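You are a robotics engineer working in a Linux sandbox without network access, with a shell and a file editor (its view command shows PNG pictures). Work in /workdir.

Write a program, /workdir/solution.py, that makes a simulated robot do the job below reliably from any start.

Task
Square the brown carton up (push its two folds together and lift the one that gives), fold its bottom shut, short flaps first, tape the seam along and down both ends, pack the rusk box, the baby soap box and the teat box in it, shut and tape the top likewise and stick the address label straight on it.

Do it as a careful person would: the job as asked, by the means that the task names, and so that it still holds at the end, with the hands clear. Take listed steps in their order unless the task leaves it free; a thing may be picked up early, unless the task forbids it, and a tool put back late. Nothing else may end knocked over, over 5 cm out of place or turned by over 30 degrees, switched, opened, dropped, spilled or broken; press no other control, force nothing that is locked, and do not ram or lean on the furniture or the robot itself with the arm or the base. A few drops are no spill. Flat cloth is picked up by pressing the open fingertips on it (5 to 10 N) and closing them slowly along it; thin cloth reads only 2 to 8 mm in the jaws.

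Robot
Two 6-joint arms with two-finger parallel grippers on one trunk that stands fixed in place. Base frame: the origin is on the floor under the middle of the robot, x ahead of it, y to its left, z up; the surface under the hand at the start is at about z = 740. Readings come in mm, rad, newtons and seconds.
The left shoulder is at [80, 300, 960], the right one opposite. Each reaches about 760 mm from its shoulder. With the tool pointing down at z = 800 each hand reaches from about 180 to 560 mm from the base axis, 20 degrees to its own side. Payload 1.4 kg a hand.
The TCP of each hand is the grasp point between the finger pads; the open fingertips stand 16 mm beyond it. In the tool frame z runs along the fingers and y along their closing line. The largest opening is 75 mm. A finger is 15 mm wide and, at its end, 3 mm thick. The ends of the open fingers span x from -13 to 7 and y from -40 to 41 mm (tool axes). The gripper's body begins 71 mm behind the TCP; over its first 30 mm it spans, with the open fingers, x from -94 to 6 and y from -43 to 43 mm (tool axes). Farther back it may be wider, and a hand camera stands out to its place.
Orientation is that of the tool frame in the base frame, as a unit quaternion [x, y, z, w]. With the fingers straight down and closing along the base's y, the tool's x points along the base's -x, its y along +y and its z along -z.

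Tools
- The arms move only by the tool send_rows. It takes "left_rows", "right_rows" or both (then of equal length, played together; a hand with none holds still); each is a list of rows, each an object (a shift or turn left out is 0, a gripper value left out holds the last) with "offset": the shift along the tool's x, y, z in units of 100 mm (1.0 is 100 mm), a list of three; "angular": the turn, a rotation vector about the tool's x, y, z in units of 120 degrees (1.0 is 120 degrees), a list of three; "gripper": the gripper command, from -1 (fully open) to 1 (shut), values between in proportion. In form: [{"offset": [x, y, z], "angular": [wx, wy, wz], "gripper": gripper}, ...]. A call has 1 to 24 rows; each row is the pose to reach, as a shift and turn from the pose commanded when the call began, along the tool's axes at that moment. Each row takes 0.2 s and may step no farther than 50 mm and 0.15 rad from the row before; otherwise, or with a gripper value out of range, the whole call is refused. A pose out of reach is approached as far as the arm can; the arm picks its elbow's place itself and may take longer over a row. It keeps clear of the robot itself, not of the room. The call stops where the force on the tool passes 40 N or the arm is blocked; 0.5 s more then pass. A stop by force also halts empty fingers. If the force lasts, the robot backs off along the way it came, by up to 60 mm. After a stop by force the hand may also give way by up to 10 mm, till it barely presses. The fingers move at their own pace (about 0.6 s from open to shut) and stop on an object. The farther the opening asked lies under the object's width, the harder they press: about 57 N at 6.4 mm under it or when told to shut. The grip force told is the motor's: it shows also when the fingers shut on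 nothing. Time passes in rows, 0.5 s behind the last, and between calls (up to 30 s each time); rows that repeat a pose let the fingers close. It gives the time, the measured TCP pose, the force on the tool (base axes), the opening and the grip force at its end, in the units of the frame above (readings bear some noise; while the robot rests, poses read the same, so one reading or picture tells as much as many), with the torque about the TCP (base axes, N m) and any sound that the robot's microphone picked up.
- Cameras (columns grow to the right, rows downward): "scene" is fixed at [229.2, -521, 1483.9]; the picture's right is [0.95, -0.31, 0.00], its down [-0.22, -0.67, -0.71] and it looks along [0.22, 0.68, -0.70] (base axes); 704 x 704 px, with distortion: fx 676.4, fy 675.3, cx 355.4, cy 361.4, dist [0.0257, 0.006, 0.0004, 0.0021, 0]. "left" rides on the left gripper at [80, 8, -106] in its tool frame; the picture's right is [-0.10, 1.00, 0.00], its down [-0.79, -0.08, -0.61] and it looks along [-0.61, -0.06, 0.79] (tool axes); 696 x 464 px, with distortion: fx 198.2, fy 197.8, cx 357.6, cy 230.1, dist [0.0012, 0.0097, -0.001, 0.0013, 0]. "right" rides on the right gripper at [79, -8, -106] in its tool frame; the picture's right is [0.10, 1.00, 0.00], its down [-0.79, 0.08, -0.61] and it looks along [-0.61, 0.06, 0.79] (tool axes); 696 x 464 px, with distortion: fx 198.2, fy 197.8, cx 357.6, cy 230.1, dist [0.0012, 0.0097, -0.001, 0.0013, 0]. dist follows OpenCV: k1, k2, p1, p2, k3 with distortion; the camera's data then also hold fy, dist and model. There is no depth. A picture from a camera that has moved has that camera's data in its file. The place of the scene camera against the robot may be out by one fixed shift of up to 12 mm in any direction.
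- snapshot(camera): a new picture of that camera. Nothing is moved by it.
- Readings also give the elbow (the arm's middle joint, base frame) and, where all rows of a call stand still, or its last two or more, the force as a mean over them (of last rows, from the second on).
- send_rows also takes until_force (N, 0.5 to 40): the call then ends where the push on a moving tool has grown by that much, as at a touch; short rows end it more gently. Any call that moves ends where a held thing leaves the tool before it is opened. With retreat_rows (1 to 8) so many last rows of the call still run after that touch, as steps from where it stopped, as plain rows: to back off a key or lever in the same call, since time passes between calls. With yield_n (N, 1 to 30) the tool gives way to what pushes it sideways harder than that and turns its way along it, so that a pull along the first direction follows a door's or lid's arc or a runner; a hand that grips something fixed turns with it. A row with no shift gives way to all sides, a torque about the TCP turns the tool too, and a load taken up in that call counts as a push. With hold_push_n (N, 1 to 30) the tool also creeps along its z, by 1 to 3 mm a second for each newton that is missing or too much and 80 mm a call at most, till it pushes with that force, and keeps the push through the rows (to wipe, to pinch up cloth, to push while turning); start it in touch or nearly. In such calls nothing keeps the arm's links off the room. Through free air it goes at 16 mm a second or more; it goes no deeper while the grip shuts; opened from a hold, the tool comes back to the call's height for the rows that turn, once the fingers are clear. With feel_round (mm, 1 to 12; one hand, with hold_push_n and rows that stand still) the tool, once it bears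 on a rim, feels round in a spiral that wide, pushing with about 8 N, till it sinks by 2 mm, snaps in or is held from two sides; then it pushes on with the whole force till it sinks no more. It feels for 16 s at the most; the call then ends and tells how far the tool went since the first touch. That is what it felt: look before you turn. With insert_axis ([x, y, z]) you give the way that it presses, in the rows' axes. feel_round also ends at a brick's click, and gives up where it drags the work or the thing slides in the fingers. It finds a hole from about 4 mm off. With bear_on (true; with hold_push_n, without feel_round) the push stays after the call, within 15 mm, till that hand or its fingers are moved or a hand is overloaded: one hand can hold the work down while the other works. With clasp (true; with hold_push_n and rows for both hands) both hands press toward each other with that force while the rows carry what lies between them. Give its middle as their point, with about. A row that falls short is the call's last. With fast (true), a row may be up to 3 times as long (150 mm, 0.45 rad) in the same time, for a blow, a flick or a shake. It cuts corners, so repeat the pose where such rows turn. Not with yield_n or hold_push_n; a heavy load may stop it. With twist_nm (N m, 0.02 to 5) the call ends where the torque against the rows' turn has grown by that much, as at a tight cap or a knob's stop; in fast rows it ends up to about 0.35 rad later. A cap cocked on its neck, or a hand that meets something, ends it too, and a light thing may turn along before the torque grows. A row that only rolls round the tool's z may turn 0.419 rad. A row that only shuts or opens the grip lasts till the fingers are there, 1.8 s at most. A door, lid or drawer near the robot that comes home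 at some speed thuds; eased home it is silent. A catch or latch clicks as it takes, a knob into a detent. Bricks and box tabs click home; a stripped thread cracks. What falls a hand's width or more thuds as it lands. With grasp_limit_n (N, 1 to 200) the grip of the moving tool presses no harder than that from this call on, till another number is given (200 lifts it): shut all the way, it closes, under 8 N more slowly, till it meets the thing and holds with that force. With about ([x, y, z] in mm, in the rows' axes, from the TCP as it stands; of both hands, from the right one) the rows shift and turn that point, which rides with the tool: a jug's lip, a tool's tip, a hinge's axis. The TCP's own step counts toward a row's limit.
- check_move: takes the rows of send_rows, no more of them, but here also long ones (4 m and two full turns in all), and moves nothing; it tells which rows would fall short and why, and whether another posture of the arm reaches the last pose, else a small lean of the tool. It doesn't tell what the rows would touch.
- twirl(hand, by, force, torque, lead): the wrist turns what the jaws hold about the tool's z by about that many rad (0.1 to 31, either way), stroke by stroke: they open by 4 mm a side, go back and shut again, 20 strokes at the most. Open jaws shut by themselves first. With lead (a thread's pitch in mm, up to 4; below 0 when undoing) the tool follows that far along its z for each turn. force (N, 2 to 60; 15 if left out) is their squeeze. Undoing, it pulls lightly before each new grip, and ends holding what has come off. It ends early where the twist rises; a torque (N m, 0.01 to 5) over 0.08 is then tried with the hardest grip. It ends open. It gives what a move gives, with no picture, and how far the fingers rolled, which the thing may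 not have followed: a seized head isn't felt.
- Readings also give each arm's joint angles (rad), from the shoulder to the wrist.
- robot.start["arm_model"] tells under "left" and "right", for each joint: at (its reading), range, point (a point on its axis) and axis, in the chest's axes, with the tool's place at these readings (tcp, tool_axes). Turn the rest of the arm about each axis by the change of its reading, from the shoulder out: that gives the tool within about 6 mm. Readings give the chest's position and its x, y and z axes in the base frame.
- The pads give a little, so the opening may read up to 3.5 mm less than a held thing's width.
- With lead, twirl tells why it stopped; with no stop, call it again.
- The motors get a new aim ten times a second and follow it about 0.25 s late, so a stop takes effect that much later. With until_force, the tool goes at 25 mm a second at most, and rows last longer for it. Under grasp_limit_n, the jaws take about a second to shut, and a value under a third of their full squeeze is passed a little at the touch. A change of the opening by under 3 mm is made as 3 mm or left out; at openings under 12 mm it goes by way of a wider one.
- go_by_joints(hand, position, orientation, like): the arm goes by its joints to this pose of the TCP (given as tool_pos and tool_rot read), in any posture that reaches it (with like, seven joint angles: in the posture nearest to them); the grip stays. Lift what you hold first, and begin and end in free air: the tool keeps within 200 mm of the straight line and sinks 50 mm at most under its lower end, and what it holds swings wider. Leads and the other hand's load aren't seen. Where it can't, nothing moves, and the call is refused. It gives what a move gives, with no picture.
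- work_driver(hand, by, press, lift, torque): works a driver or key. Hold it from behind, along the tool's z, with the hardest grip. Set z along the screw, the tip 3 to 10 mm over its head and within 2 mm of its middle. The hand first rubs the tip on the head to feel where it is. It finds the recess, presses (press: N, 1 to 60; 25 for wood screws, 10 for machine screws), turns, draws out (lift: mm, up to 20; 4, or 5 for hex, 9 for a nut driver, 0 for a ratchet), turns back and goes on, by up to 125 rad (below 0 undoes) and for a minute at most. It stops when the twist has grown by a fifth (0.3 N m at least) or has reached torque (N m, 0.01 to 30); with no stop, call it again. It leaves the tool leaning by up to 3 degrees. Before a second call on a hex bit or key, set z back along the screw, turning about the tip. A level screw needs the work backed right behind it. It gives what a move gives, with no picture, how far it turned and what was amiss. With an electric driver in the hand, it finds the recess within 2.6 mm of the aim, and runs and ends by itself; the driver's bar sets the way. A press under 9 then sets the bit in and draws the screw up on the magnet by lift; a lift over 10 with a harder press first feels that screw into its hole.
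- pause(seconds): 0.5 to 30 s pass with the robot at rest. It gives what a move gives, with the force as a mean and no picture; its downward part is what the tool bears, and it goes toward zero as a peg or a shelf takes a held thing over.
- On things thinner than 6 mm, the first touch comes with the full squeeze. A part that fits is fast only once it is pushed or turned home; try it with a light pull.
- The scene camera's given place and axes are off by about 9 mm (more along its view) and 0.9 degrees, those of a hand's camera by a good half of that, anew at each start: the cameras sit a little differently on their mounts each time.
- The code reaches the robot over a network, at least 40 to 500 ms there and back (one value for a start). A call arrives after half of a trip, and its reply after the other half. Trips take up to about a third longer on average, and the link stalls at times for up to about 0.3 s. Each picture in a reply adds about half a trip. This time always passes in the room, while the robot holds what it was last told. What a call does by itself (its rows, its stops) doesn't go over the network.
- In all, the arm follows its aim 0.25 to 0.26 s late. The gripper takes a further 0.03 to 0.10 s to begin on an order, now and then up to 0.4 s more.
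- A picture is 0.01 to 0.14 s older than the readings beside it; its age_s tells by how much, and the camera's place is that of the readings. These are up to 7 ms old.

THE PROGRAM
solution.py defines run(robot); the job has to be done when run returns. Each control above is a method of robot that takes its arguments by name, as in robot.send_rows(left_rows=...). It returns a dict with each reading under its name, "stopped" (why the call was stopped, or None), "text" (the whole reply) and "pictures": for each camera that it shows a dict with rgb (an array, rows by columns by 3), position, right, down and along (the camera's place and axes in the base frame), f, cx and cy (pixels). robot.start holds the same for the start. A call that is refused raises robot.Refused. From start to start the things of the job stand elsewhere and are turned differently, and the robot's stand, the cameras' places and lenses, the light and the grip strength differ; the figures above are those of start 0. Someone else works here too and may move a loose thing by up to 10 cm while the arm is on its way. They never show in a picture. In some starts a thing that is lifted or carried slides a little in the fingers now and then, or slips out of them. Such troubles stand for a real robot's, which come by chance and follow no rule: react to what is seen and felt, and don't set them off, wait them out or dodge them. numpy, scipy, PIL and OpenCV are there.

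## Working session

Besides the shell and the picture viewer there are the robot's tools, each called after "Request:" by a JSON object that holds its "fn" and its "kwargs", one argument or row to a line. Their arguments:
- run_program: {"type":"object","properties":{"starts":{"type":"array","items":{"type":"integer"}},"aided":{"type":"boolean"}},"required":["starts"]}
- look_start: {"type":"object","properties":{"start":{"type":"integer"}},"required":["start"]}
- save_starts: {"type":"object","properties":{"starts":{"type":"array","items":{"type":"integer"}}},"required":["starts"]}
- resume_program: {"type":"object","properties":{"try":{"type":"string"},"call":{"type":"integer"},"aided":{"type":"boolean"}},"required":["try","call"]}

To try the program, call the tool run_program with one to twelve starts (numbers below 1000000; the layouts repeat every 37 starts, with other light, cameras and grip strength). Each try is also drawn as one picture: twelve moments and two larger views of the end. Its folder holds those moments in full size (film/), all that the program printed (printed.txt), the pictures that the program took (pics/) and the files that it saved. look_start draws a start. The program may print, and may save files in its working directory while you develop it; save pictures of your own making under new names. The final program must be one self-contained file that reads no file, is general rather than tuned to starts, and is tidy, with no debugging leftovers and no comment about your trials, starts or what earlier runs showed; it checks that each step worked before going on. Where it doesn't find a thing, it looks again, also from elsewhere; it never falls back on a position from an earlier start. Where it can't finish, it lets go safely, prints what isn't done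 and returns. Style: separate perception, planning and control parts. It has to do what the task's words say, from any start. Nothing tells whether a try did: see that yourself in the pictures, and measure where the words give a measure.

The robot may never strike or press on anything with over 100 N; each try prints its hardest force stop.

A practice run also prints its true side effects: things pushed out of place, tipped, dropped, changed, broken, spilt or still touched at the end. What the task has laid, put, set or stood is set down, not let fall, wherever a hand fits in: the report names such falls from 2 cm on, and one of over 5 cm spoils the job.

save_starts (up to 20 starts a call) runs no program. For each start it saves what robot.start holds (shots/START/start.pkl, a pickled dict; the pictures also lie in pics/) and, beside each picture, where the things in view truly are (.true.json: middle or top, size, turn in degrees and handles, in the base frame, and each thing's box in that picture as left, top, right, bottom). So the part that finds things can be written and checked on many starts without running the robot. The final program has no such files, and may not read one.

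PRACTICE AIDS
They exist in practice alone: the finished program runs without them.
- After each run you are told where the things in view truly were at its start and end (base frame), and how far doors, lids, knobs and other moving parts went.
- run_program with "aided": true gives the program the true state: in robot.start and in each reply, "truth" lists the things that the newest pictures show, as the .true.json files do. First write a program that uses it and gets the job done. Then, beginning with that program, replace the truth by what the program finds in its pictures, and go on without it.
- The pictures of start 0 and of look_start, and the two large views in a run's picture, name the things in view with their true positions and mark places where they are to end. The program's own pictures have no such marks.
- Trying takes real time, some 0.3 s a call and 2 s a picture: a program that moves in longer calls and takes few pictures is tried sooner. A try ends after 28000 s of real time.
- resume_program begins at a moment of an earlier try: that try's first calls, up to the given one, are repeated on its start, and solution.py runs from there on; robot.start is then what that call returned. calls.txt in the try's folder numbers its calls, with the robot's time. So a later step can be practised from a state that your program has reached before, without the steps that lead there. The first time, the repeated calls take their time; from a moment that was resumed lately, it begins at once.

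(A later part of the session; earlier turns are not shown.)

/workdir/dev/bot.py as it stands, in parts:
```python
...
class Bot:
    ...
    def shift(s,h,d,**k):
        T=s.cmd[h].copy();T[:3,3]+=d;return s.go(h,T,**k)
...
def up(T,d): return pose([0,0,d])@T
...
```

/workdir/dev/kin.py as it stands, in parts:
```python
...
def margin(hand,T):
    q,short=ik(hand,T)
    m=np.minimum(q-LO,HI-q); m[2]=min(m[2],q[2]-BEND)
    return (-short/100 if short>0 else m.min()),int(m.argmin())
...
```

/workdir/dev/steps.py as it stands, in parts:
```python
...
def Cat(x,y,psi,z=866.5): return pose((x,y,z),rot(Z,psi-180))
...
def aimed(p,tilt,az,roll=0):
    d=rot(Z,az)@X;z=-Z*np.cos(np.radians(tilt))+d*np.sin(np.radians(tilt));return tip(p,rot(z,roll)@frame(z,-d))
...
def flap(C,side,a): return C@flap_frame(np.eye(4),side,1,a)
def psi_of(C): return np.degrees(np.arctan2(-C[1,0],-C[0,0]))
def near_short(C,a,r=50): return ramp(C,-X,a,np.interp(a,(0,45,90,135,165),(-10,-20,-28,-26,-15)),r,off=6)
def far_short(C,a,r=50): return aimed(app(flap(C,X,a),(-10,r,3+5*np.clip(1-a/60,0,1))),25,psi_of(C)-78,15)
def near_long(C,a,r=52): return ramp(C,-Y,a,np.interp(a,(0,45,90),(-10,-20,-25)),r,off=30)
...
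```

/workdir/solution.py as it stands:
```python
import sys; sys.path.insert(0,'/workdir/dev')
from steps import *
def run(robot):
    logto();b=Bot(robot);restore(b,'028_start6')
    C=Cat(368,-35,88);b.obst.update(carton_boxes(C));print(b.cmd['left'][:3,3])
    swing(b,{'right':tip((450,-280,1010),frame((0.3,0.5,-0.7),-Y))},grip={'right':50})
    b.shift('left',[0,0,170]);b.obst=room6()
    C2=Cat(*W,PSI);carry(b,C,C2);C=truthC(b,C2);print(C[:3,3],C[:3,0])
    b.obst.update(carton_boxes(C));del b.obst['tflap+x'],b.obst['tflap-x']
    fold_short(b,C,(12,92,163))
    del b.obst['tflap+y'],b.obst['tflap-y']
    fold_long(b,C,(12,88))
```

```bash
cd /workdir; cat dev/kin.py; echo ------; cat dev/bot.py
```

```text
import numpy as np
from scipy.spatial.transform import Rotation as Rot
X,Y,Z=np.eye(3)
def unit(v): v=np.asarray(v,float); return v/np.linalg.norm(v)
def rot(axis,deg): return Rot.from_rotvec(unit(axis)*np.radians(deg)).as_matrix()
def pose(p,R=np.eye(3)):
    T=np.eye(4);T[:3,:3]=R;T[:3,3]=p;return T
def inv(T): return pose(-T[:3,:3].T@T[:3,3],T[:3,:3].T)
def app(T,p): return np.asarray(p,float)@T[:3,:3].T+T[:3,3]
def frame(z,x):
    z=unit(z);x=unit(np.asarray(x,float)-np.dot(x,z)*z);return np.column_stack([x,np.cross(z,x),z])
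SIDE={'left':1,'right':-1}
UP,FORE,WR,HAND,OFF=264.0,252.2,74.0,166.3,44.0
LO=np.array([-2.583,-1.536,0.035,-1.536,0.035,-2.059]);HI=np.array([3.019,2.059,3.054,1.536,3.107,2.059])
BEND=1.9113-np.pi/2-np.arctan2(25.2,250.95)
def ik(hand,T):
    s=SIDE[hand];R=T[:3,:3]
    w=T[:3,3]-HAND*R[:,2]-OFF*R[:,0]-np.array([60,300*s,960.])
    az=np.arctan2(w[1],w[0]);r=np.array([np.cos(az),np.sin(az),0]);n=np.cross(Z,r)
    z=R[:,2];pitch=np.arctan2(z@r,z[2])%(2*np.pi)   # from up, toward r
    if pitch>1.5*np.pi+0.5: pitch-=2*np.pi
    d=np.sin(pitch)*r+np.cos(pitch)*Z
    yaw=np.arcsin(np.clip(z@n,-1,1))
    a=w-WR*d-20*r;ar,az_=a@r,a[2];D=np.hypot(ar,az_)
    c=(D*D-UP*UP-FORE*FORE)/(2*UP*FORE);short=max(0,D-UP-FORE)
    e=np.arccos(np.clip(c,-1,1))
    q1=np.arctan2(ar,az_)-np.arctan2(FORE*np.sin(e),UP+FORE*np.cos(e))
    q2=e+BEND;q3=pitch-q1-q2
    x0=np.cross(n,d);y0=np.cross(z,x0)
    roll=np.arctan2(R[:,0]@y0,R[:,0]@x0)
    return np.array([-s*az,q1,q2,q3,np.pi/2+s*yaw,-s*roll]),short
def margin(hand,T):
    q,short=ik(hand,T)
    m=np.minimum(q-LO,HI-q); m[2]=min(m[2],q[2]-BEND)
    return (-short/100 if short>0 else m.min()),int(m.argmin())
def links(hand,T):
    q,_=ik(hand,T);s=SIDE[hand];az=-s*q[0];r=np.array([np.cos(az),np.sin(az),0])
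    sh=np.array([60,300*s,960.])+20*r
    f=lambda a:np.sin(a)*r+np.cos(a)*Z
    el=sh+UP*f(q[1]);w4=el+FORE*f(q[1]+q[2]-BEND);w5=w4+WR*f(q[1]+q[2]+q[3])
    return sh,el,w4,w5
def fk(hand,q):
    s=SIDE[hand];az=-s*q[0];r=np.array([np.cos(az),np.sin(az),0]);n=np.cross(Z,r)
    base=np.array([60,300*s,960.]);sh=base+20*r
    f=lambda a:np.sin(a)*r+np.cos(a)*Z
    el=sh+UP*f(q[1]);w4=el+FORE*f(q[1]+q[2]-BEND);d=f(q[1]+q[2]+q[3]);w5=w4+WR*d
    yaw=s*(q[4]-np.pi/2);z=np.cos(yaw)*d+np.sin(yaw)*n
    x0=np.cross(n,d);y0=np.cross(z,x0);roll=-s*q[5];x=np.cos(roll)*x0+np.sin(roll)*y0
    T=pose(w5+HAND*z+OFF*x,np.column_stack([x,np.cross(z,x),z]))
    axes=np.array([-s*Z,n,n,n,s*np.cross(d,n),-s*z]);pts=np.array([base,sh,el,w4,w5,w5])
    return T,axes,pts
def jac(hand,q,p=None):
    T,axes,pts=fk(hand,q);p=T[:3,3] if p is None else p
    return np.vstack([np.cross(axes,p-pts).T,axes.T])
def hand_points(w=0.0):
    P=[]
    for z,hy,x0 in ((16,1.5,-8),(5,3.5,-13),(-10,6.5,-20),(-25,12,-33),(-40,18,-52),(-55,24,-78),(-70,24,-94)):
        for sy in (-1,1):
            for x in np.linspace(x0,7,4): P+=[(x,sy*(w/2+hy),z),(x,sy*w/2,z)]
    for z in (-71,-86,-101):
        for x in np.linspace(-94,6,6):
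            for y in np.linspace(-50,50,5): P.append((x,y,z))
    for z in (-120,-145,-170,-195):
        for a in np.arange(8)*np.pi/4: P.append((-44+33*np.cos(a),33*np.sin(a),z))
    for x in (10,35,60): P.append((x,0,-125+x/6))
    for dx in (-14,14):
        for dy in (-20,20):
            for dz in (-14,14): P.append((86+dx,dy,-114+dz))
    return np.array(P,float)
def box_dist(P,T,half):
    d=np.abs(app(inv(T),P))-half
    return np.linalg.norm(np.maximum(d,0),axis=-1)+np.minimum(d.max(-1),0)
------
import numpy as np, pickle, cv2, os, json
from kin import *
from world import *
import sys
DRY=os.getcwd().startswith('/tmp/dry')
np.set_printoptions(precision=1,suppress=True,linewidth=200)
HANDS=('left','right')
def down(yaw=0): return rot(Z,yaw)@np.diag([-1.,1,-1])
def interp(A,B,f):
    w=Rot.from_matrix(A[:3,:3].T@B[:3,:3]).as_rotvec()
    return pose(A[:3,3]+f*(B[:3,3]-A[:3,3]),A[:3,:3]@Rot.from_rotvec(w*f).as_matrix())
def gap(A,B): return np.linalg.norm(A[:3,3]-B[:3,3]),np.linalg.norm(Rot.from_matrix(A[:3,:3].T@B[:3,:3]).as_rotvec())
class Bot:
    def __init__(s,robot):
        s.r=robot;s.cmds=[];s.cmd={};s.read={};s.truth={};s.n=0;s.log=[];s.F={};s.W={};s.q={};s.Tq={};s.G={}
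        s.obst=room6();s.held={h:None for h in HANDS}
        s.take(robot.start)
        for h in HANDS:
            if h not in s.read: s.take(robot.pause(seconds=0.5))
            s.cmd[h]=s.read[h].copy()
    def take(s,r):
        s.last=r
        for h in HANDS:
            if h+'_tool_pos' in r:
                s.read[h]=pose(r[h+'_tool_pos'],Rot.from_quat(r[h+'_tool_rot']).as_matrix())
                s.F[h]=np.array(r.get(h+'_mean force',r[h+'_contact_force']));s.W[h]=r[h+'_width'];s.q[h]=np.delete(r[h+'_joint angles'],2);s.Tq[h]=np.array(r[h+'_wrist_torque']);s.G[h]=r[h+'_grip_force']
        if 't' in r: s.t=r['t']
        for t in r.get('truth') or []: s.truth[t['name'].replace('brown carton ','')]=t
        return r
    def rows(s,h,Ts,grip=None):
        out=[];I=inv(s.cmd[h])
        for T in Ts:
            D=I@T
            d=dict(offset=(D[:3,3]/100).tolist(),angular=(Rot.from_matrix(D[:3,:3]).as_rotvec()/np.radians(120)).tolist())
            if grip is not None: d['gripper']=float(np.clip(1-2*grip/75,-1,1))
            out.append(d)
        return out
    def note(s):
        s.cmds.append((s.t,{h:T.copy() for h,T in s.cmd.items()}));pickle.dump(s.cmds,open('cmds.pkl','wb'))
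    def play(s,paths,grip={},**k):
        n=max(len(p) for p in paths.values())
        paths={h:list(p)+[p[-1]]*(n-len(p)) for h,p in paths.items()}
        for h,p in paths.items():
            m=[margin(h,T) for T in p];i=int(np.argmin([a[0] for a in m]))
            if m[i][0]<0: raise RuntimeError(f'out of reach {h} {i} {m[i]} {p[i][:3,3]} {np.degrees(ik(h,p[i])[0])}')
        if DRY:
            worst={}
            for i in range(n):
                B={h:arm_balls(h,paths[h][i] if h in paths else s.cmd[h],max(s.W[h] if i<3 else 0,grip.get(h,s.W[h])),s.held[h]) for h in HANDS}
                d={'arms':apart(B['left'],B['right'])-15}
                for h in paths: d.update({h[0]+':'+k:v for k,v in nearest(B[h],s.obst).items()})
                for kk,v in d.items(): worst[kk]=min(worst.get(kk,99),v)
            w={k:round(v) for k,v in worst.items() if v<10};m=min(margin(h,T)[0] for h,p in paths.items() for T in p)
            if w or m<.05:
                f=sys._getframe()
                while not f.f_code.co_filename.endswith('solution.py'): f=f.f_back
                sys.stdout.write(f'line {f.f_lineno} m{m:.2f} {w}\n')
        for i in range(0,n,24):
            r=s.take(s.r.send_rows(**{h+'_rows':s.rows(h,p[i:i+24],grip.get(h)) for h,p in paths.items()},**k))
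            if r['stopped']:
                print('STOP',r['stopped'])
                for h in paths: s.cmd[h]=s.read[h].copy()
                s.note();return r
            for h,p in paths.items(): s.cmd[h]=p[i:i+24][-1].copy()
            s.log.append({h:(s.cmd[h].copy(),s.read[h].copy(),s.q[h],s.F[h],s.Tq[h]) for h in paths});pickle.dump(s.log,open('data.pkl','wb'));s.note()
        return r
    def track(s,goals,step=30,turn=0.12,grip={},**k):
        """goals: hand -> list of waypoints (equal length)"""
        goals={h:(g if isinstance(g,list) else [g]) for h,g in goals.items()}
        paths={h:[] for h in goals};prev={h:s.cmd[h] for h in goals}
        for j in range(max(len(g) for g in goals.values())):
            nx={h:g[min(j,len(g)-1)] for h,g in goals.items()}
            n=max(1,int(np.ceil(max(max(gap(prev[h],nx[h])[0]/step,gap(prev[h],nx[h])[1]/turn) for h in goals))))
            for h in goals: paths[h]+=[interp(prev[h],nx[h],(i+1)/n) for i in range(n)]
            prev=nx
        return s.play(paths,grip,**k)
    def go(s,h,T,grip=None,**k): return s.track({h:T},grip={} if grip is None else {h:grip},**k)
    def shift(s,h,d,**k):
        T=s.cmd[h].copy();T[:3,3]+=d;return s.go(h,T,**k)
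    def joints(s,h,T):
        r=s.take(s.r.go_by_joints(hand=h,position=T[:3,3].tolist(),orientation=Rot.from_matrix(T[:3,:3]).as_quat().tolist()));s.cmd[h]=T.copy();s.note();return r
    def grip(s,h,w,**k): return s.play({h:[s.cmd[h]]},{h:w},**k)
    def pause(s,t=0.5): return s.take(s.r.pause(seconds=t))
    def snap(s,c,name=None):
        r=s.take(s.r.snapshot(camera=c));p=r['pictures'][c]
        if name:
            p=dict(p,read=dict(s.read),W=dict(s.W),truth=r.get('truth'))
            pickle.dump(p,open(name+'.pkl','wb'));cv2.imwrite(name+'.png',p['rgb'][:,:,::-1])
        return p
    def show(s,tag='',hands=HANDS):
        print(f'[{s.t:.1f}] {tag}',*[f"| {h[0].upper()} {s.read[h][:3,3]} err {s.read[h][:3,3]-s.cmd[h][:3,3]} {np.degrees(gap(s.read[h],s.cmd[h])[1]):.1f}d F {s.F[h]} w {s.W[h]}" for h in hands])
    def state(s,tag='',name=None,cam='scene'):
        s.truth={k:v for k,v in s.truth.items() if 'flap' not in k and 'wall' not in k}
        s.snap(cam,name);T=s.truth
        ab=lambda k:''.join(w[0] for w in k.split()[:2])
        print(f'[{s.t:.1f}] {tag}',*[f"{ab(k)}={T[k]['now']:.0f}" for k in sorted(T) if 'now' in T[k] and ('flap' in k or 'wall' in k)],*[f"{k}:{T[k]['centre']} y{T[k]['yaw']} t{T[k]['tilt']}" for k in ('brown carton','blue tape gun') if k in T])
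def tip(p,R): return pose(np.array(p,float)-16*R[:,2],R)
import builtins
def logto(name='log.txt'):
    f=open(name,'w');p=builtins.print
    builtins.print=lambda *a,**k:(p(*a,file=f),f.flush())
def tipof(T): return T[:3,3]+16*T[:3,2]
def brief(b,tag='',hands=HANDS,keys=('wall',)):
    T={t['name'].replace('brown carton ',''):t for t in (b.last.get('truth') or [])}
    ab=lambda k:''.join(w[0] for w in k.split()[:2])
    c=T.get('brown carton')
    print(f'[{b.t:.0f}] {tag}',*[f"| {h[0].upper()} tip{tipof(b.read[h])} e{tipof(b.read[h])-tipof(b.cmd[h])} F{b.F[h]}" for h in hands],'|',*[f"{ab(k)}={T[k]['now']:.1f}" for k in sorted(T) if any(w in k for w in keys)],(f"{c['centre']} y{c['yaw']} t{c['tilt']}" if c else ''))
def restore(b,run):
    for e in pickle.load(open(f'/workdir/runs/{run}/cmds.pkl','rb')):
        if e[0]<=b.t+0.05: b.cmd={h:T.copy() for h,T in e[1].items()};b.cmds.append(e)
KQ=np.array([300,300,300,14,14.5,12.])
def lean(h,T,loads):
    """command for true pose T while the tool exerts forces [(F,point)]"""
    q,_=ik(h,T);tau=sum(jac(h,q,np.asarray(p,float))[:3].T@np.asarray(F,float)/1000 for F,p in loads)
    return fk(h,q+tau/KQ)[0]
def wrist(b,h): return (ik(h,b.cmd[h])[0]-b.q[h])*KQ
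ROLLER=np.array([141,-47,0.]);GRIP=pose((-34,-17,-7),down(180));GCOM=np.array([30,0,0.])
def gunat(c,beta,u):
    u=unit(u);t=np.cross(Z,u);B=np.radians(beta)
    R=frame(-u,-Z*np.cos(B)+t*np.sin(B));return pose(np.array(c,float)-R@ROLLER,R)
def guncmd(c,beta,u,F=(0,0,0)):
    G=gunat(c,beta,u);return lean('right',G@GRIP,[(3.8*Z,app(G,GCOM)),(F,c)])
def gunlog(b,tag=''):
    G=b.read['right']@inv(GRIP);t=b.truth.get('blue tape gun')
    print(f'[{b.t:.0f}] {tag} roller',app(G,ROLLER),'nose',G[:3,0]*57.3,'axis',G[:3,2]*57.3,'F',b.F['right'],'tq',np.round(wrist(b,'right')[3:]*10,1),'true-read',np.array(t['centre'])-G[:3,3],np.array(t['handles'][0])-app(G,(-93.7,-16.9,0)),[l for l in b.last['text'].split('\n') if not l.startswith(('left','right','chest','t:'))])
def put(p,R,at=(0,0,16)): return pose(np.array(p,float)-R@np.array(at,float),R)
def clog(b,tag='',snap=None,cam='scene'):
    if snap: b.snap(cam,snap)
    T={t['name'].replace('brown carton ',''):t for t in (b.last.get('truth') or [])}
    ab=lambda k:''.join(w[0] for w in k.split()[:2])
    c=T.get('brown carton')
    print(f'[{b.t:.0f}] {tag}',*[f"{h[0].upper()}e{np.round(tipof(b.read[h])-tipof(b.cmd[h])).astype(int)}" for h in HANDS],*[f"{ab(k)}={T[k]['now']:.0f}" for k in sorted(T) if 'flap' in k or k=='left wall'],(f"{[int(v) for v in c['centre']]} y{c['yaw']:.0f} t{c['tilt']}" if c else ''))
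def swing(b,goals,step=35,turn=0.13,grip={},**k):
    goals={h:(g if isinstance(g,list) else [g]) for h,g in goals.items()}
    paths={h:[] for h in goals};prev={h:ik(h,b.cmd[h])[0] for h in goals}
    for j in range(max(len(g) for g in goals.values())):
        nx={h:ik(h,g[min(j,len(g)-1)])[0] for h,g in goals.items()};n=1
        for h,g in goals.items():
            if margin(h,g[min(j,len(g)-1)])[0]<0: raise RuntimeError(f'out of reach goal {h} {j} {margin(h,g[min(j,len(g)-1)])}')
            P=[fk(h,prev[h]+(nx[h]-prev[h])*f)[0] for f in np.linspace(0,1,11)]
            n=max(n,int(np.ceil(10*max(max(gap(a,c)[0]/step,gap(a,c)[1]/turn) for a,c in zip(P,P[1:])))))
        for h in goals: paths[h]+=[fk(h,prev[h]+(nx[h]-prev[h])*(i+1)/n)[0] for i in range(n)]
        prev=nx
    return b.play(paths,grip,**k)
def flap_pinch(C,side,end,deg,a=0,off=0,s=1,d=50):
    """tool in the flap's plane; a = in-plane tilt toward flap x, off = along hinge"""
    F=C@flap_frame(np.eye(4),side,end,deg);A=np.radians(a)
    z=-Y*np.cos(A)+X*np.sin(A)
    return F@tip((off,d,0),frame(z,s*np.cross(Z,z)))
def upside(x,y,yaw=-90): return pose((x,y,866.5),rot(Z,yaw)@rot(X,180))
def ramp(C,side,deg,lam,r=None,P=(-22,-12),off=0,yaw=0,press=0,fw=0):
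    """finger's tapered edge on the flap's free edge (r None) or tip on its face at r; lam = lean inward"""
    F=C@flap_frame(np.eye(4),side,1,deg);n=C[:3,:3]@np.array(side,float);L=np.radians(lam)
    R=rot(F[:3,1]*0+n,fw)@rot(Z,yaw)@frame(-Z*np.cos(L)+n*np.sin(L),n)
    if r is None: return put(app(F,(off,76,1.75))-Z*press,R,(P[0],0,P[1]))
    return put(app(F,(off,r,1.75))-Z*press,R,(np.interp(deg-lam,(80,130),(-6,6)),0,16))
def standing(b,up=1):
    """frame at the tube's middle, x toward the right short wall, z up; from truth"""
    T=b.truth;c=T['brown carton'];lw=T['left wall']['now'];d=rot(Z,c['yaw'])@X
    w=rot(Z,c['yaw']+(lw if up>0 else 180-lw))@X
    s=1 if d[1]<0 else -1
    return pose(np.array(c['centre'])+76.75*w*s+.5*Z,rot(Z,c['yaw']+(0 if s>0 else 180))),lw
def longpush(C,h,side,deg,r=60,tilt=55,fw=10,off=0,out=0,M=340):
    F=C@flap_frame(np.eye(4),side,1,deg);s=SIDE[h];Rc=C[:3,:3]
    o=-s*Rc[:,0];z=-Z*np.cos(np.radians(tilt))-o*np.sin(np.radians(tilt));R=rot(Rc[:,0],fw)@frame(z,o)
    p=app(F,(0,r,3.3+out))+off*o;T=put(p,R,(-3,0,16))
    return lean(h,T,[(-F[:3,2]*M/r*np.clip(deg/15,0,1)*(out<=0),p)])
def gunpose(b):
    t=b.truth['blue tape gun'];return pose(t['centre'],rot(Z,t['yaw']))
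def up(T,d): return pose([0,0,d])@T
def fetch_gun(b):
    swing(b,{'right':pose((380,-430,920),down(0))},grip={'right':50});b.snap('right')
    G=gunpose(b);A=pose((-72,-17,-7),down(0))
    b.go('right',up(G@A,60));b.go('right',G@A,step=10);b.grip('right',0)
    G2=pose((400,-440,769),rot(Z,-95))
    b.go('right',[up(G@A,30),up(G2@A,30)],step=15,turn=.1);b.go('right',G2@A,step=5)
    b.grip('right',50);b.shift('right',[0,0,90]);b.snap('right')
    G=G2 if DRY else gunpose(b);B=GRIP
    swing(b,{'right':up(G@B,90)});b.go('right',G@B,step=10);b.grip('right',0)
    b.go('right',up(G@B,200),step=15)
def hold(C,y,x=0,z=0,F=0,tilt=40,fw=0):
    """left fingertips on the seam, y along the carton toward the left"""
    Rc=C[:3,:3];o=-Rc[:,0];R=rot(Rc[:,0],fw)@frame(-Z*np.cos(np.radians(tilt))-o*np.sin(np.radians(tilt)),o)
    p=app(C,(-y,x,50.5+3.5+z));return lean('left',put(p,R,(7,0,16)),[(-F*Z,p)])
```

```bash
cd /workdir; cat dev/world.py; echo ------; cat dev/dry.py; echo ------; cat dev/vis.py; echo -----; cat dev/last.sh; cat dev/mont.py
```

```text
import numpy as np
from kin import *
def hand_balls(w):
    P=[]
    for z,hy,x0 in ((15,1.5,-8),(5,3.5,-13),(-10,6.5,-20),(-25,12,-33),(-40,18,-52),(-55,24,-78),(-70,24,-94)):
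        for sy in (-1,1):
            for x in np.linspace(x0,7,2 if z>-20 else 4): P+=[(x,sy*(w/2+hy),z,0),(x,sy*w/2,z,0)]
    for z in (-71,-101):
        for x in np.linspace(-94,6,5):
            for y in np.linspace(-50,50,5): P.append((x,y,z,0))
    for z in (-120,-145,-170): P.append((-44,0,z,35))
    P.append((-95,0,-166,33))
    for x in (10,35,60): P.append((x,0,-125+x/6,6))
    P.append((84,0,-112,20))
    return np.array(P,float)
def arm_balls(h,T,w,held=None):
    B=hand_balls(w)
    if held is not None: B=np.vstack([B,held])
    B=np.c_[app(T,B[:,:3]),B[:,3]];sh,el,w4,w5=links(h,T)
    A=[(*(a+(b-a)*f),r) for a,b,r,n in ((sh,el,45,7),(el,w4,40,8),(w4,w5,40,3)) for f in np.linspace(0,1,n)]
    return np.vstack([B,A])
def box(c,size,yaw=0): return pose(c,rot(Z,yaw)),np.array(size,float)/2
def gun_balls():
    P=[(x,-17,0,17) for x in np.linspace(-137,-20,6)]
    for z in (-27,27):
        P+=[(38+52*np.cos(a),11+52*np.sin(a),z,0) for a in np.arange(12)*np.pi/6]+[(38,11,z,0),(130,-25,z,0),(90,-40,z,0),(-40,-25,-27,0),(-40,15,-27,0)]
    P+=[(141.5,-50.5,z,12) for z in (-14,0,14)]
    return np.array(P,float)
HL,HW,HH,CARD,FLAP=110,75,50.5,3.5,76
def flap_frame(C,side,end,deg):
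    """side: outward normal in the carton frame (+-x short, +-y long); end +1 top, -1 bottom. y along the flap from hinge, z outer normal"""
    n=np.array(side,float);short=abs(n[0])>.5;a=np.radians(deg)
    o=n*((HL if short else HW)+CARD/2)+Z*end*(HH-(CARD if short else 0))
    y=end*Z*np.cos(a)-n*np.sin(a);z=n*np.cos(a)+end*Z*np.sin(a)
    return C@pose(o,np.column_stack([np.cross(y,z),y,z]))
def carton_boxes(C,top=(0,0),bottom=(0,0)):
    out={}
    for nm,n in (('+x',X),('-x',-X),('+y',Y),('-y',-Y)):
        short=abs(n[0])>.5;w=HW if short else HL
        out['wall'+nm]=(C@pose(n*((HL if short else HW)+CARD/2)),np.array([CARD/2,w,HH] if short else [w,CARD/2,HH]))
        for e,en,ang in ((1,'t',top),(-1,'b',bottom)):
            out[en+'flap'+nm]=(flap_frame(C,n,e,ang[0 if short else 1])@pose((0,FLAP/2,0)),np.array([w-2,FLAP/2,CARD/2]))
    return out
def room6():
    return dict(table=box((525,0,690),(600,1300,100)),rusk=box((286,178,760),(125,55,40),-86),soap=box((391,177,756),(85,55,32),-88),teat=box((388,361,760),(90,48,40),9),
        feeder=box((546,190,777),(118,120,75)),label=box((520,190,815),(114,76,1)),leaflet=(pose((712,-66,872),rot(Y,28)),np.array([3,210,150.])),platform=box((0,0,880),(260,800,40)))
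def nearest(B,obst,skip_arm=('platform',)):
    return {k:(box_dist(B[:-18,:3],*v)-B[:-18,3]).min() if k in skip_arm else (box_dist(B[:,:3],*v)-B[:,3]).min() for k,v in obst.items()}
def apart(A,B): return (np.linalg.norm(A[:,None,:3]-B[None,:,:3],axis=2)-A[:,None,3]-B[None,:,3]).min()
------
"""dry run: kinematics only. usage: dry.py [run call]"""
import sys,os,pickle,runpy,copy; sys.path.insert(0,'/workdir/dev')
import numpy as np
from kin import *
class Refused(Exception): pass
class Fake:
    Refused=Refused
    def __init__(s,run=None,call=None,start=6):
        s.base=pickle.load(open(f'/workdir/shots/{start}/start.pkl','rb'));s.t=0.0
        s.T={h:pose(s.base[h+'_tool_pos'],Rot.from_quat(s.base[h+'_tool_rot']).as_matrix()) for h in SIDE};s.W={h:75. for h in SIDE}
        import json
        s.truth=json.load(open(f'/workdir/shots/{start}/pics/000_scene.true.json'))['things']+[{'name': 'blue tape gun', 'centre': [414.0, -451.0, 769.0], 'size': [307.0, 125.0, 58.0], 'yaw': -6.0, 'tilt': 0, 'foot_top_z': [740.0, 798.0], 'handles': [[319.0, -458.0, 769.0]]}]
        if run:
            s.t=float([l.split()[1] for l in open(f'/workdir/runs/{run}/calls.txt') if l.split()[0]==str(call)][0])
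            for e in pickle.load(open(f'/workdir/runs/{run}/cmds.pkl','rb')):
                if e[0]<=s.t+.05: s.T={h:T.copy() for h,T in e[1].items()}
        s.start=s.reply();s.low=9
    def reply(s):
        r=dict(s.base,t=s.t,stopped=None,truth=s.truth,text='')
        for h in SIDE:
            r[h+'_tool_pos']=s.T[h][:3,3].tolist();r[h+'_tool_rot']=Rot.from_matrix(s.T[h][:3,:3]).as_quat().tolist();r[h+'_joint angles']=np.insert(ik(h,s.T[h])[0],2,0).tolist();r[h+'_width']=s.W[h]
        return r
    def send_rows(s,left_rows=None,right_rows=None,**k):
        for h,rows in (('left',left_rows),('right',right_rows)):
            if rows:
                T0=s.T[h]
                for r in rows:
                    s.T[h]=T0@pose(np.array(r.get('offset',[0,0,0]))*100,Rot.from_rotvec(np.array(r.get('angular',[0,0,0]))*np.radians(120)).as_matrix())
                    s.low=min(s.low,margin(h,s.T[h])[0])
                    if 'gripper' in r: s.W[h]=(1-r['gripper'])*37.5
        s.t+=0.2*len(left_rows or right_rows)+.8;return s.reply()
    def go_by_joints(s,hand,position,orientation,**k):
        s.T[hand]=pose(position,Rot.from_quat(orientation).as_matrix());s.t+=3;return s.reply()
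    def pause(s,seconds): s.t+=seconds;return s.reply()
    def snapshot(s,camera): s.t+=.4;return s.reply()
if __name__=='__main__':
    os.makedirs('/tmp/dry',exist_ok=True);os.chdir('/tmp/dry');P=print
    import builtins,traceback
    f=Fake(*sys.argv[1:3])
    try: runpy.run_path('/workdir/solution.py')['run'](f);P('dry ok t',round(f.t),'lowest margin',round(f.low,3))
    except Exception: builtins.print=P;P(''.join([l for l in traceback.format_exc().splitlines(True) if 'solution.py' in l or 'Error' in l]))
------
import numpy as np, cv2, pickle
from kin import *
def load(p): return pickle.load(open(p,'rb'))
def campose(p):
    R=np.column_stack([p['right'],p['down'],p['along']]);u,_,vt=np.linalg.svd(R);return pose(p['position'],u@vt)
def Kof(p): return np.array([[p['f'],0,p['cx']],[0,p.get('fy',p['f']),p['cy']],[0,0,1.]])
def project(p,P,C=None):
    C=campose(p) if C is None else C
    c=app(inv(C),P);z=np.maximum(c[...,2],1e-3);x=c[...,0]/z;y=c[...,1]/z;k1,k2,p1,p2,k3=p['dist'];r=x*x+y*y
    g=1+k1*r+k2*r*r+k3*r**3
    return np.stack([p['f']*(x*g+2*p1*x*y+p2*(r+2*x*x))+p['cx'],p['fy']*(y*g+p1*(r+2*y*y)+2*p2*x*y)+p['cy']],-1)
def rays(p,uv,C=None):
    C=campose(p) if C is None else C
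    n=cv2.undistortPointsIter(np.asarray(uv,float).reshape(-1,1,2),Kof(p),np.array(p['dist']),None,None,(3,50,1e-9)).reshape(-1,2)
    d=np.c_[n,np.ones(len(n))]@C[:3,:3].T;return d/np.linalg.norm(d,axis=1)[:,None]
def onplane(p,uv,z,C=None):
    C=campose(p) if C is None else C
    d=rays(p,uv,C);return C[:3,3]+d*((z-C[2,3])/d[:,2])[:,None]
def ortho(p,T,xr,yr,res=0.5,C=None,grid=None):
    xs=np.arange(xr[0],xr[1],res);ys=np.arange(yr[1],yr[0],-res);gx,gy=np.meshgrid(xs,ys)
    uv=project(p,app(T,np.stack([gx,gy,0*gx],-1)),C).astype(np.float32)
    im=cv2.remap(p['rgb'],uv[...,0],uv[...,1],cv2.INTER_CUBIC)
    if grid:
        for x in np.arange(np.ceil(xr[0]/grid)*grid,xr[1],grid):
            u=int((x-xr[0])/res);cv2.putText(im,f'{x:.0f}',(u+2,12),0,0.4,(255,255,0))
            for y in np.arange(np.ceil(yr[0]/grid)*grid,yr[1],grid):
                v=int((yr[1]-y)/res);cv2.drawMarker(im,(u,v),(0,255,0),0,5);cv2.putText(im,f'{y:.0f}',(2,v-2),0,0.4,(255,255,0))
    return im
def save(name,im): cv2.imwrite(name,np.ascontiguousarray(im[:,:,::-1]))
-----
#!/bin/bash
rm -f /workdir/m.png; d=$(ls -d /workdir/runs/*/ | sort -V | tail -1); cd $d; echo $d; cat log.txt; cat printed.txt | tail -8
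if [ $# -gt 0 ]; then python3 /workdir/dev/mont.py "$@"; fi
tail -1 calls.txt | cut -c1-40
import sys
from PIL import Image
def mont(paths,out='/workdir/m.png',cols=2,scale=1.0,crop=None):
    ims=[Image.open(p).convert('RGB') for p in paths]
    if crop: ims=[im.crop(crop) for im in ims]
    ims=[im.resize((int(im.width*scale),int(im.height*scale)),Image.LANCZOS) for im in ims]
    w=max(i.width for i in ims);h=max(i.height for i in ims)
    rows=(len(ims)+cols-1)//cols
    W=Image.new('RGB',(w*cols,h*rows))
    for i,im in enumerate(ims): W.paste(im,((i%cols)*w,(i//cols)*h))
    W.save(out)
if __name__=='__main__':
    import argparse
    a=argparse.ArgumentParser();a.add_argument('p',nargs='+');a.add_argument('-c',type=int,default=2);a.add_argument('-s',type=float,default=1);a.add_argument('-o',default='/workdir/m.png');a.add_argument('-k',default=None)
    a=a.parse_args();mont(a.p,a.o,a.c,a.s,tuple(map(int,a.k.split(','))) if a.k else None)
```

View /workdir/start0/pics/000_scene.png

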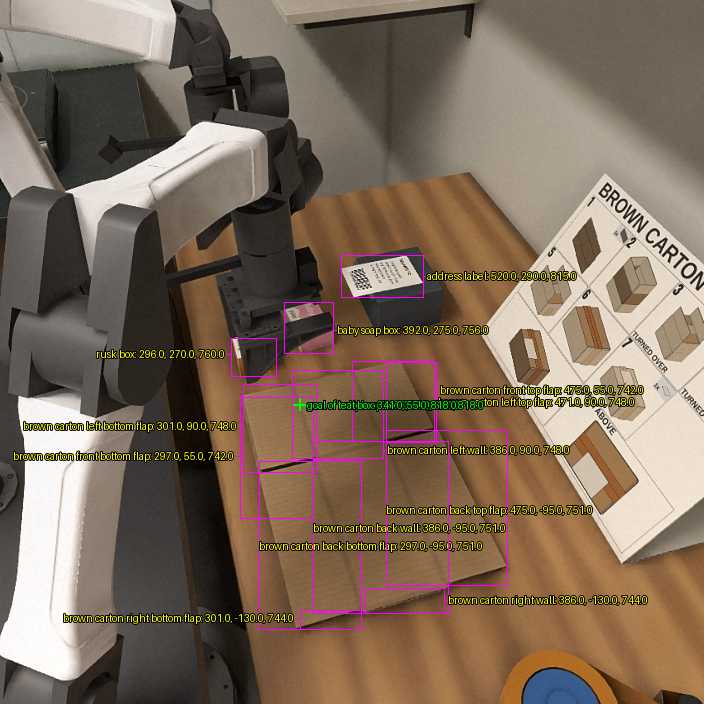

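```bash
cd /workdir; python3 - <<'E'
import re
s=open('solution.py').read()
s=s.replace("b.shift('left',[0,0,170])","b.shift('left',[0,0,90])")
open('solution.py','w').write(s)
E
python3 dev/dry.py 028_start6 80; cat /tmp/dry/log.txt | tail -30
```

```text
    try: runpy.run_path('/workdir/solution.py')['run'](f);P('dry ok t',round(f.t),'lowest margin',round(f.low,3))
  File "/workdir/solution.py", line 10, in run
    if margin(h,g[min(j,len(g)-1)])[0]<0: raise RuntimeError(f'out of reach goal {h} {j} {margin(h,g[min(j,len(g)-1)])}')
RuntimeError: out of reach goal right 0 (np.float64(-0.0574926481699157), 3)

[300. 200. 916.]
[142] pinched Le[0 0 0] Re[0 0 0] bb=0 fb=0 ft=0 lb=0 lt=0 lw=2 rb=-0 [386, -45, 742] y-90 t0
[149] carried Le[0 0 0] Re[0 0 0] bb=0 fb=0 ft=0 lb=0 lt=0 lw=2 rb=-0 [386, -45, 742] y-90 t0
[435.  -45.  866.5] [ 0.7 -0.7  0. ]
```

```bash
cd /workdir; cat > /tmp/t.py <<'E'
import sys; sys.path.insert(0,'/workdir/dev')
from steps import *
C=Cat(*W,PSI)
for tilt in (25,35,45):
  for daz in (-78,-90,-100,-60):
    out=[]
    for a,u in ((-40,40),(-40,0),(0,0),(45,0),(92,0)):
        T=up(aimed(app(flap(C,X,a),(-10,50,3+5*np.clip(1-a/60,0,1))),tilt,psi_of(C)+daz,15),u)
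        out.append('%.2f/%d'%margin('right',T))
    print(tilt,daz,out)
print(far_short(C,-40)[:3,3],far_short(C,92)[:3,3])
E
python3 /tmp/t.py
```

```text
25 -78 ['-0.06/3', '0.26/3', '0.28/3', '0.44/3', '0.62/3']
25 -90 ['0.13/3', '0.39/3', '0.39/3', '0.52/3', '0.70/3']
25 -100 ['0.24/3', '0.46/3', '0.45/3', '0.57/3', '0.74/3']
25 -60 ['-0.24/3', '-0.04/3', '0.01/3', '0.26/3', '0.47/3']
35 -78 ['0.37/3', '0.56/3', '0.57/3', '0.71/3', '0.88/3']
35 -90 ['0.54/3', '0.71/3', '0.70/3', '0.82/3', '0.98/3']
35 -100 ['0.63/3', '0.79/3', '0.78/3', '0.87/3', '1.03/3']
35 -60 ['-0.05/3', '0.22/3', '0.27/3', '0.46/3', '0.65/3']
45 -78 ['0.66/3', '0.82/3', '0.84/3', '0.97/3', '1.03/4']
45 -90 ['0.85/3', '1.00/3', '1.00/3', '1.10/3', '1.17/2']
45 -100 ['0.95/3', '1.11/3', '1.09/3', '1.17/3', '1.12/2']
45 -60 ['0.21/3', '0.41/3', '0.47/3', '0.65/3', '0.84/3']
[ 536.4 -158.7  961.2] [470.8 -99.6 929.3]
```

```bash
cd /workdir; sed -i 's/,25,psi_of(C)-78,15)/,28,psi_of(C)-82,15)/' dev/steps.py; python3 dev/dry.py 028_start6 80
```

```text
line 10 m0.17 {'l:tflap-y': 5}
line 10 m0.84 {'l:wall-x': -2}
line 10 m0.66 {'l:wall-x': -2}
line 10 m0.04 {'l:wall-x': -2}
line 12 m0.91 {'arms': 9}
line 12 m1.05 {'l:wall-x': 0}
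dry ok t 217 lowest margin 0.043
```

Request:
{"fn": "resume_program", "kwargs": {
  "try": "028_start6",
  "call": 80,
  "aided": true
}}

```text
start 6: the program ran to its end; ended at 225 s after 51 calls; force stops 1, the hardest at 42 N; side effects: carton left bottom is still touched; picture: runs/043_start6/film.png
truly, at the start (base frame, mm): brown carton middle [386.0, -45.0, 742.0], turned -90.0 degrees; rusk box middle [286.0, 178.0, 760.0], turned -86.0 degrees; brown carton inside top [341.0, -45.0, 818.0], turned -90.0 degrees; baby soap box middle [391.0, 177.0, 756.0], turned -88.0 degrees; teat box middle [388.0, 361.0, 760.0], turned -171.0 degrees; address label middle [520.0, 190.0, 815.0], turned -90.0 degrees; brown carton left bottom flap middle [301.0, -10.0, 748.0], turned to 0.0 degrees (shut 90.0, open 0.0); brown carton front bottom flap middle [297.0, -45.0, 742.0], turned to 0.0 degrees (shut 90.0, open 0.0); brown carton left wall middle [386.0, -10.0, 748.0], turned to 2.0 degrees (shut 90.0, open 0.0); brown carton back bottom flap middle [297.0, -195.0, 751.0], turned to 0.0 degrees (shut 90.0, open 0.0); brown carton back wall middle [386.0, -195.0, 751.0], turned to 178.0 degrees (shut 90.0, open 0.0); brown carton left top flap middle [471.0, -10.0, 748.0], turned to 0.0 degrees (shut 90.0, open 0.0); brown carton right bottom flap middle [301.0, -230.0, 744.0], turned to -0.0 degrees (shut 90.0, open 0.0); brown carton front top flap middle [475.0, -45.0, 742.0], turned to 0.0 degrees (shut 90.0, open 0.0); brown carton right wall middle [386.0, -230.0, 744.0], turned to 2.0 degrees (shut 90.0, open 0.0); label feeder middle [546.0, 190.0, 777.0], turned -90.0 degrees
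truly, at the end (base frame, mm): brown carton middle [288.0, -30.0, 866.0], turned -67.0 degrees; rusk box middle [285.0, 178.0, 760.0], turned -86.0 degrees; brown carton inside top [358.0, 0.0, 911.0], turned -67.0 degrees; baby soap box middle [388.0, 192.0, 756.0], turned -94.0 degrees; teat box middle [388.0, 361.0, 760.0], turned -171.0 degrees; brown carton right bottom flap middle [397.0, -92.0, 951.0], turned to 1.4 degrees (shut 90.0, open 0.0); brown carton back wall middle [420.0, 49.0, 866.0], turned to 82.2 degrees (shut 90.0, open 0.0); brown carton left wall middle [309.0, 112.0, 866.0], turned to 97.8 degrees (shut 90.0, open 0.0); brown carton back bottom flap middle [428.0, 53.0, 954.0], turned to -14.2 degrees (shut 90.0, open 0.0); brown carton left bottom flap middle [303.0, 122.0, 949.0], turned to -18.1 degrees (shut 90.0, open 0.0); brown carton front bottom flap middle [287.0, -30.0, 955.0], turned to -1.5 degrees (shut 90.0, open 0.0); brown carton back top flap middle [420.0, 49.0, 778.0], turned to -0.7 degrees (shut 90.0, open 0.0); brown carton right wall middle [398.0, -93.0, 866.0], turned to 97.8 degrees (shut 90.0, open 0.0); brown carton left top flap middle [310.0, 111.0, 781.0], turned to 1.2 degrees (shut 90.0, open 0.0); brown carton front top flap middle [290.0, -29.0, 778.0], turned to 3.0 degrees (shut 90.0, open 0.0); brown carton right top flap middle [398.0, -93.0, 782.0], turned to -0.0 degrees (shut 90.0, open 0.0)
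truly, parts that move: brown carton left bottom flap turns from 90 (shut) to 0 (open) degrees: 0 at the start, -18.1 to 6 on the way, -18.1 at the end; brown carton front bottom flap turns from 90 (shut) to 0 (open) degrees: 0 at the start, -4.5 to 1.2 on the way, -1.5 at the end; brown carton left wall turns from 90 (shut) to 0 (open) degrees: 2 at the start, 2 to 98.6 on the way, 97.8 at the end; brown carton back bottom flap turns from 90 (shut) to 0 (open) degrees: 0 at the start, -16.3 to 0 on the way, -14.2 at the end; brown carton back wall turns from 90 (shut) to 0 (open) degrees: 178 at the start, 81.4 to 178 on the way, 82.2 at the end; brown carton left top flap turns from 90 (shut) to 0 (open) degrees: 0 at the start, 0 to 1.2 on the way, 1.2 at the end; brown carton right bottom flap turns from 90 (shut) to 0 (open) degrees: -0 at the start, -0 to 12.4 on the way, 1.4 at the end; brown carton front top flap turns from 90 (shut) to 0 (open) degrees: 0 at the start, 0 to 3.3 on the way, 3 at the end
```

```bash
cd /workdir; dev/last.sh a12.png a92.png a163.png short.png A58.png b12.png b88.png land.png held.png -c 3 -s 0.85 -k 230,130,660,560
```

```text
/workdir/runs/043_start6/
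[300. 200. 916.]
[143] pinched Le[-1  0  1] Re[ 0  1 -1] bb=-15 fb=-2 ft=1 lb=0 lt=1 lw=81 rb=-0 rt=-0 [295, -22, 866] y-92 t90
[151] carried Le[ 0 -2  2] Re[ 0  1 -1] bb=-15 fb=-1 ft=1 lb=0 lt=1 lw=81 rb=-0 rt=-0 [380, -93, 866] y-43 t90
[440.5 -45.5 866.5] [ 0.7 -0.7  0. ]
[156] -20 Le[1,0,1]F[0,0,-1] Re[1,2,-1]F[0,-1,1] bb=-15 bt=-0 fb=-1 ft=1 lb=-2 lt=1 lw=81 rb=-0 rt=-0 [310,-48,866] y-67 t90
[158] -5 Le[5,-4,0]F[0,0,-1] Re[-5,1,-1]F[0,0,0] bb=-15 bt=-0 fb=-1 ft=1 lb=-2 lt=1 lw=81 rb=-0 rt=-0 [310,-48,866] y-67 t90
[159] 12 Le[3,-4,-1]F[0,0,1] Re[-7,2,-2]F[0,0,1] bb=-15 bt=-0 fb=-1 ft=1 lb=-2 lt=1 lw=81 rb=-0 rt=-0 [310,-48,866] y-67 t90
[161] 30 Le[1,-1,0]F[0,0,0] Re[-3,2,-1]F[0,0,1] bb=-15 bt=-0 fb=-1 ft=1 lb=-2 lt=1 lw=81 rb=0 rt=-0 [309,-47,866] y-67 t90
[163] 50 Le[-2,2,-1]F[0,0,0] Re[0,-1,-1]F[0,0,1] bb=-15 bt=-0 fb=-1 ft=1 lb=-2 lt=1 lw=82 rb=2 rt=-0 [303,-41,866] y-66 t90
[164] 70 Le[-6,5,-4]F[0,0,1] Re[1,-3,-2]F[0,0,1] bb=-15 bt=-0 fb=-1 ft=1 lb=-1 lw=83 rb=2 rt=-0 [299,-36,866] y-65 t90
[166] 92 Le[-8,6,-4]F[0,0,1] Re[5,-2,3]F[1,0,-3] bb=-15 bt=0 fb=-1 ft=1 lb=-1 lw=83 rb=3 rt=-0 [298,-35,866] y-65 t90
[168] 115 Le[-10,9,-2]F[1,-1,-3] bb=-15 bt=0 fb=-1 ft=1 lb=4 lw=83 rb=3 rt=-0 [298,-35,866] y-65 t90
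[170] 140 Le[-12,19,2]F[4,-6,-14] bb=-15 bt=-0 fb=-1 ft=1 lb=-9 lt=1 lw=83 rb=3 [298,-35,866] y-65 t90
[172] 163 Le[-10,17,2]F[3,-7,-16] bb=-15 bt=-0 fb=-1 ft=1 lb=-9 lt=1 lw=83 rb=3 [298,-35,866] y-65 t90
[177] short Le[-10,17,2]F[0,0,0] bb=-15 bt=1 fb=-1 ft=0 lb=1 lw=84 rb=4 rt=-0 [300,-38,866] y-65 t90
[184] pinched Le[-10,17,2]F[-1,0,1] bb=-16 bt=0 fb=-1 lb=1 lt=1 lw=83 rb=1 rt=-0 [307,-8,866] y-74 t90
[188] A58 Le[-10,17,2]F[1,-1,-8] bb=-16 bt=0 fb=-4 lb=6 lt=1 lw=83 rb=2 rt=-0 [291,-14,866] y-71 t87
STOP stopped in row 4 (left hand): the force on the tool passed its limit at 42 N (the readings are from after the stop); the commanded pose is now the measured one
[193] A72 Le[-10,17,2]F[0,0,0] bb=-14 bt=0 fb=-2 lb=1 lt=1 lw=79 rb=2 rt=-0 [294,-34,866] y-67 t89
[197] -20 Re[0,3,1]F[0,0,-2] bb=-14 bt=0 fb=-2 lb=1 lt=1 lw=79 rb=2 rt=-0 [294,-34,866] y-67 t89
[199] -5 Re[3,2,1]F[1,1,-4] bb=-14 bt=0 fb=-2 lb=2 lt=1 lw=81 rb=2 rt=-0 [294,-34,866] y-67 t89
[200] 12 Re[6,3,0]F[1,1,-3] bb=-14 bt=0 fb=-2 lb=3 lt=1 lw=85 rb=3 rt=-0 [295,-33,866] y-67 t89
[202] 30 Re[5,2,-1]F[0,1,-1] bb=-14 bt=0 fb=-3 lb=4 lt=1 lw=89 rb=3 rt=-0 [295,-33,866] y-67 t90
[204] 50 Re[-1,-1,-1]F[0,1,-1] bb=-14 bt=0 fb=-3 ft=3 lb=4 lw=93 rb=5 rt=-0 [294,-34,866] y-67 t90
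[205] 70 Re[-6,-7,-1]F[0,2,-6] bb=-14 bt=0 fb=-3 ft=3 lb=4 lw=94 rb=9 rt=-0 [294,-34,866] y-67 t90
[207] 88 Re[-7,-8,-3]F[0,2,-6] bb=-14 bt=0 fb=-3 ft=3 lb=5 lw=95 rb=12 rt=-0 [294,-34,866] y-67 t90
[213] A free Re[-7,-8,-3]F[0,2,-5] bb=-14 bt=0 fb=-1 lb=1 lt=1 lw=98 rb=6 rt=-0 [291,-30,866] y-68 t90
[220] landed Re[-7,-8,-3]F[0,2,-4] bb=-14 bt=0 fb=-2 lb=-8 lt=1 lw=98 rb=4 rt=-0 [288,-30,866] y-67 t90
[224] held Re[-7,-8,-3]F[0,0,-1] bb=-14 bt=-1 fb=-2 ft=3 lb=-18 lt=1 lw=98 rb=1 [288,-30,866] y-67 t90
131 224.8 s snapshot
```

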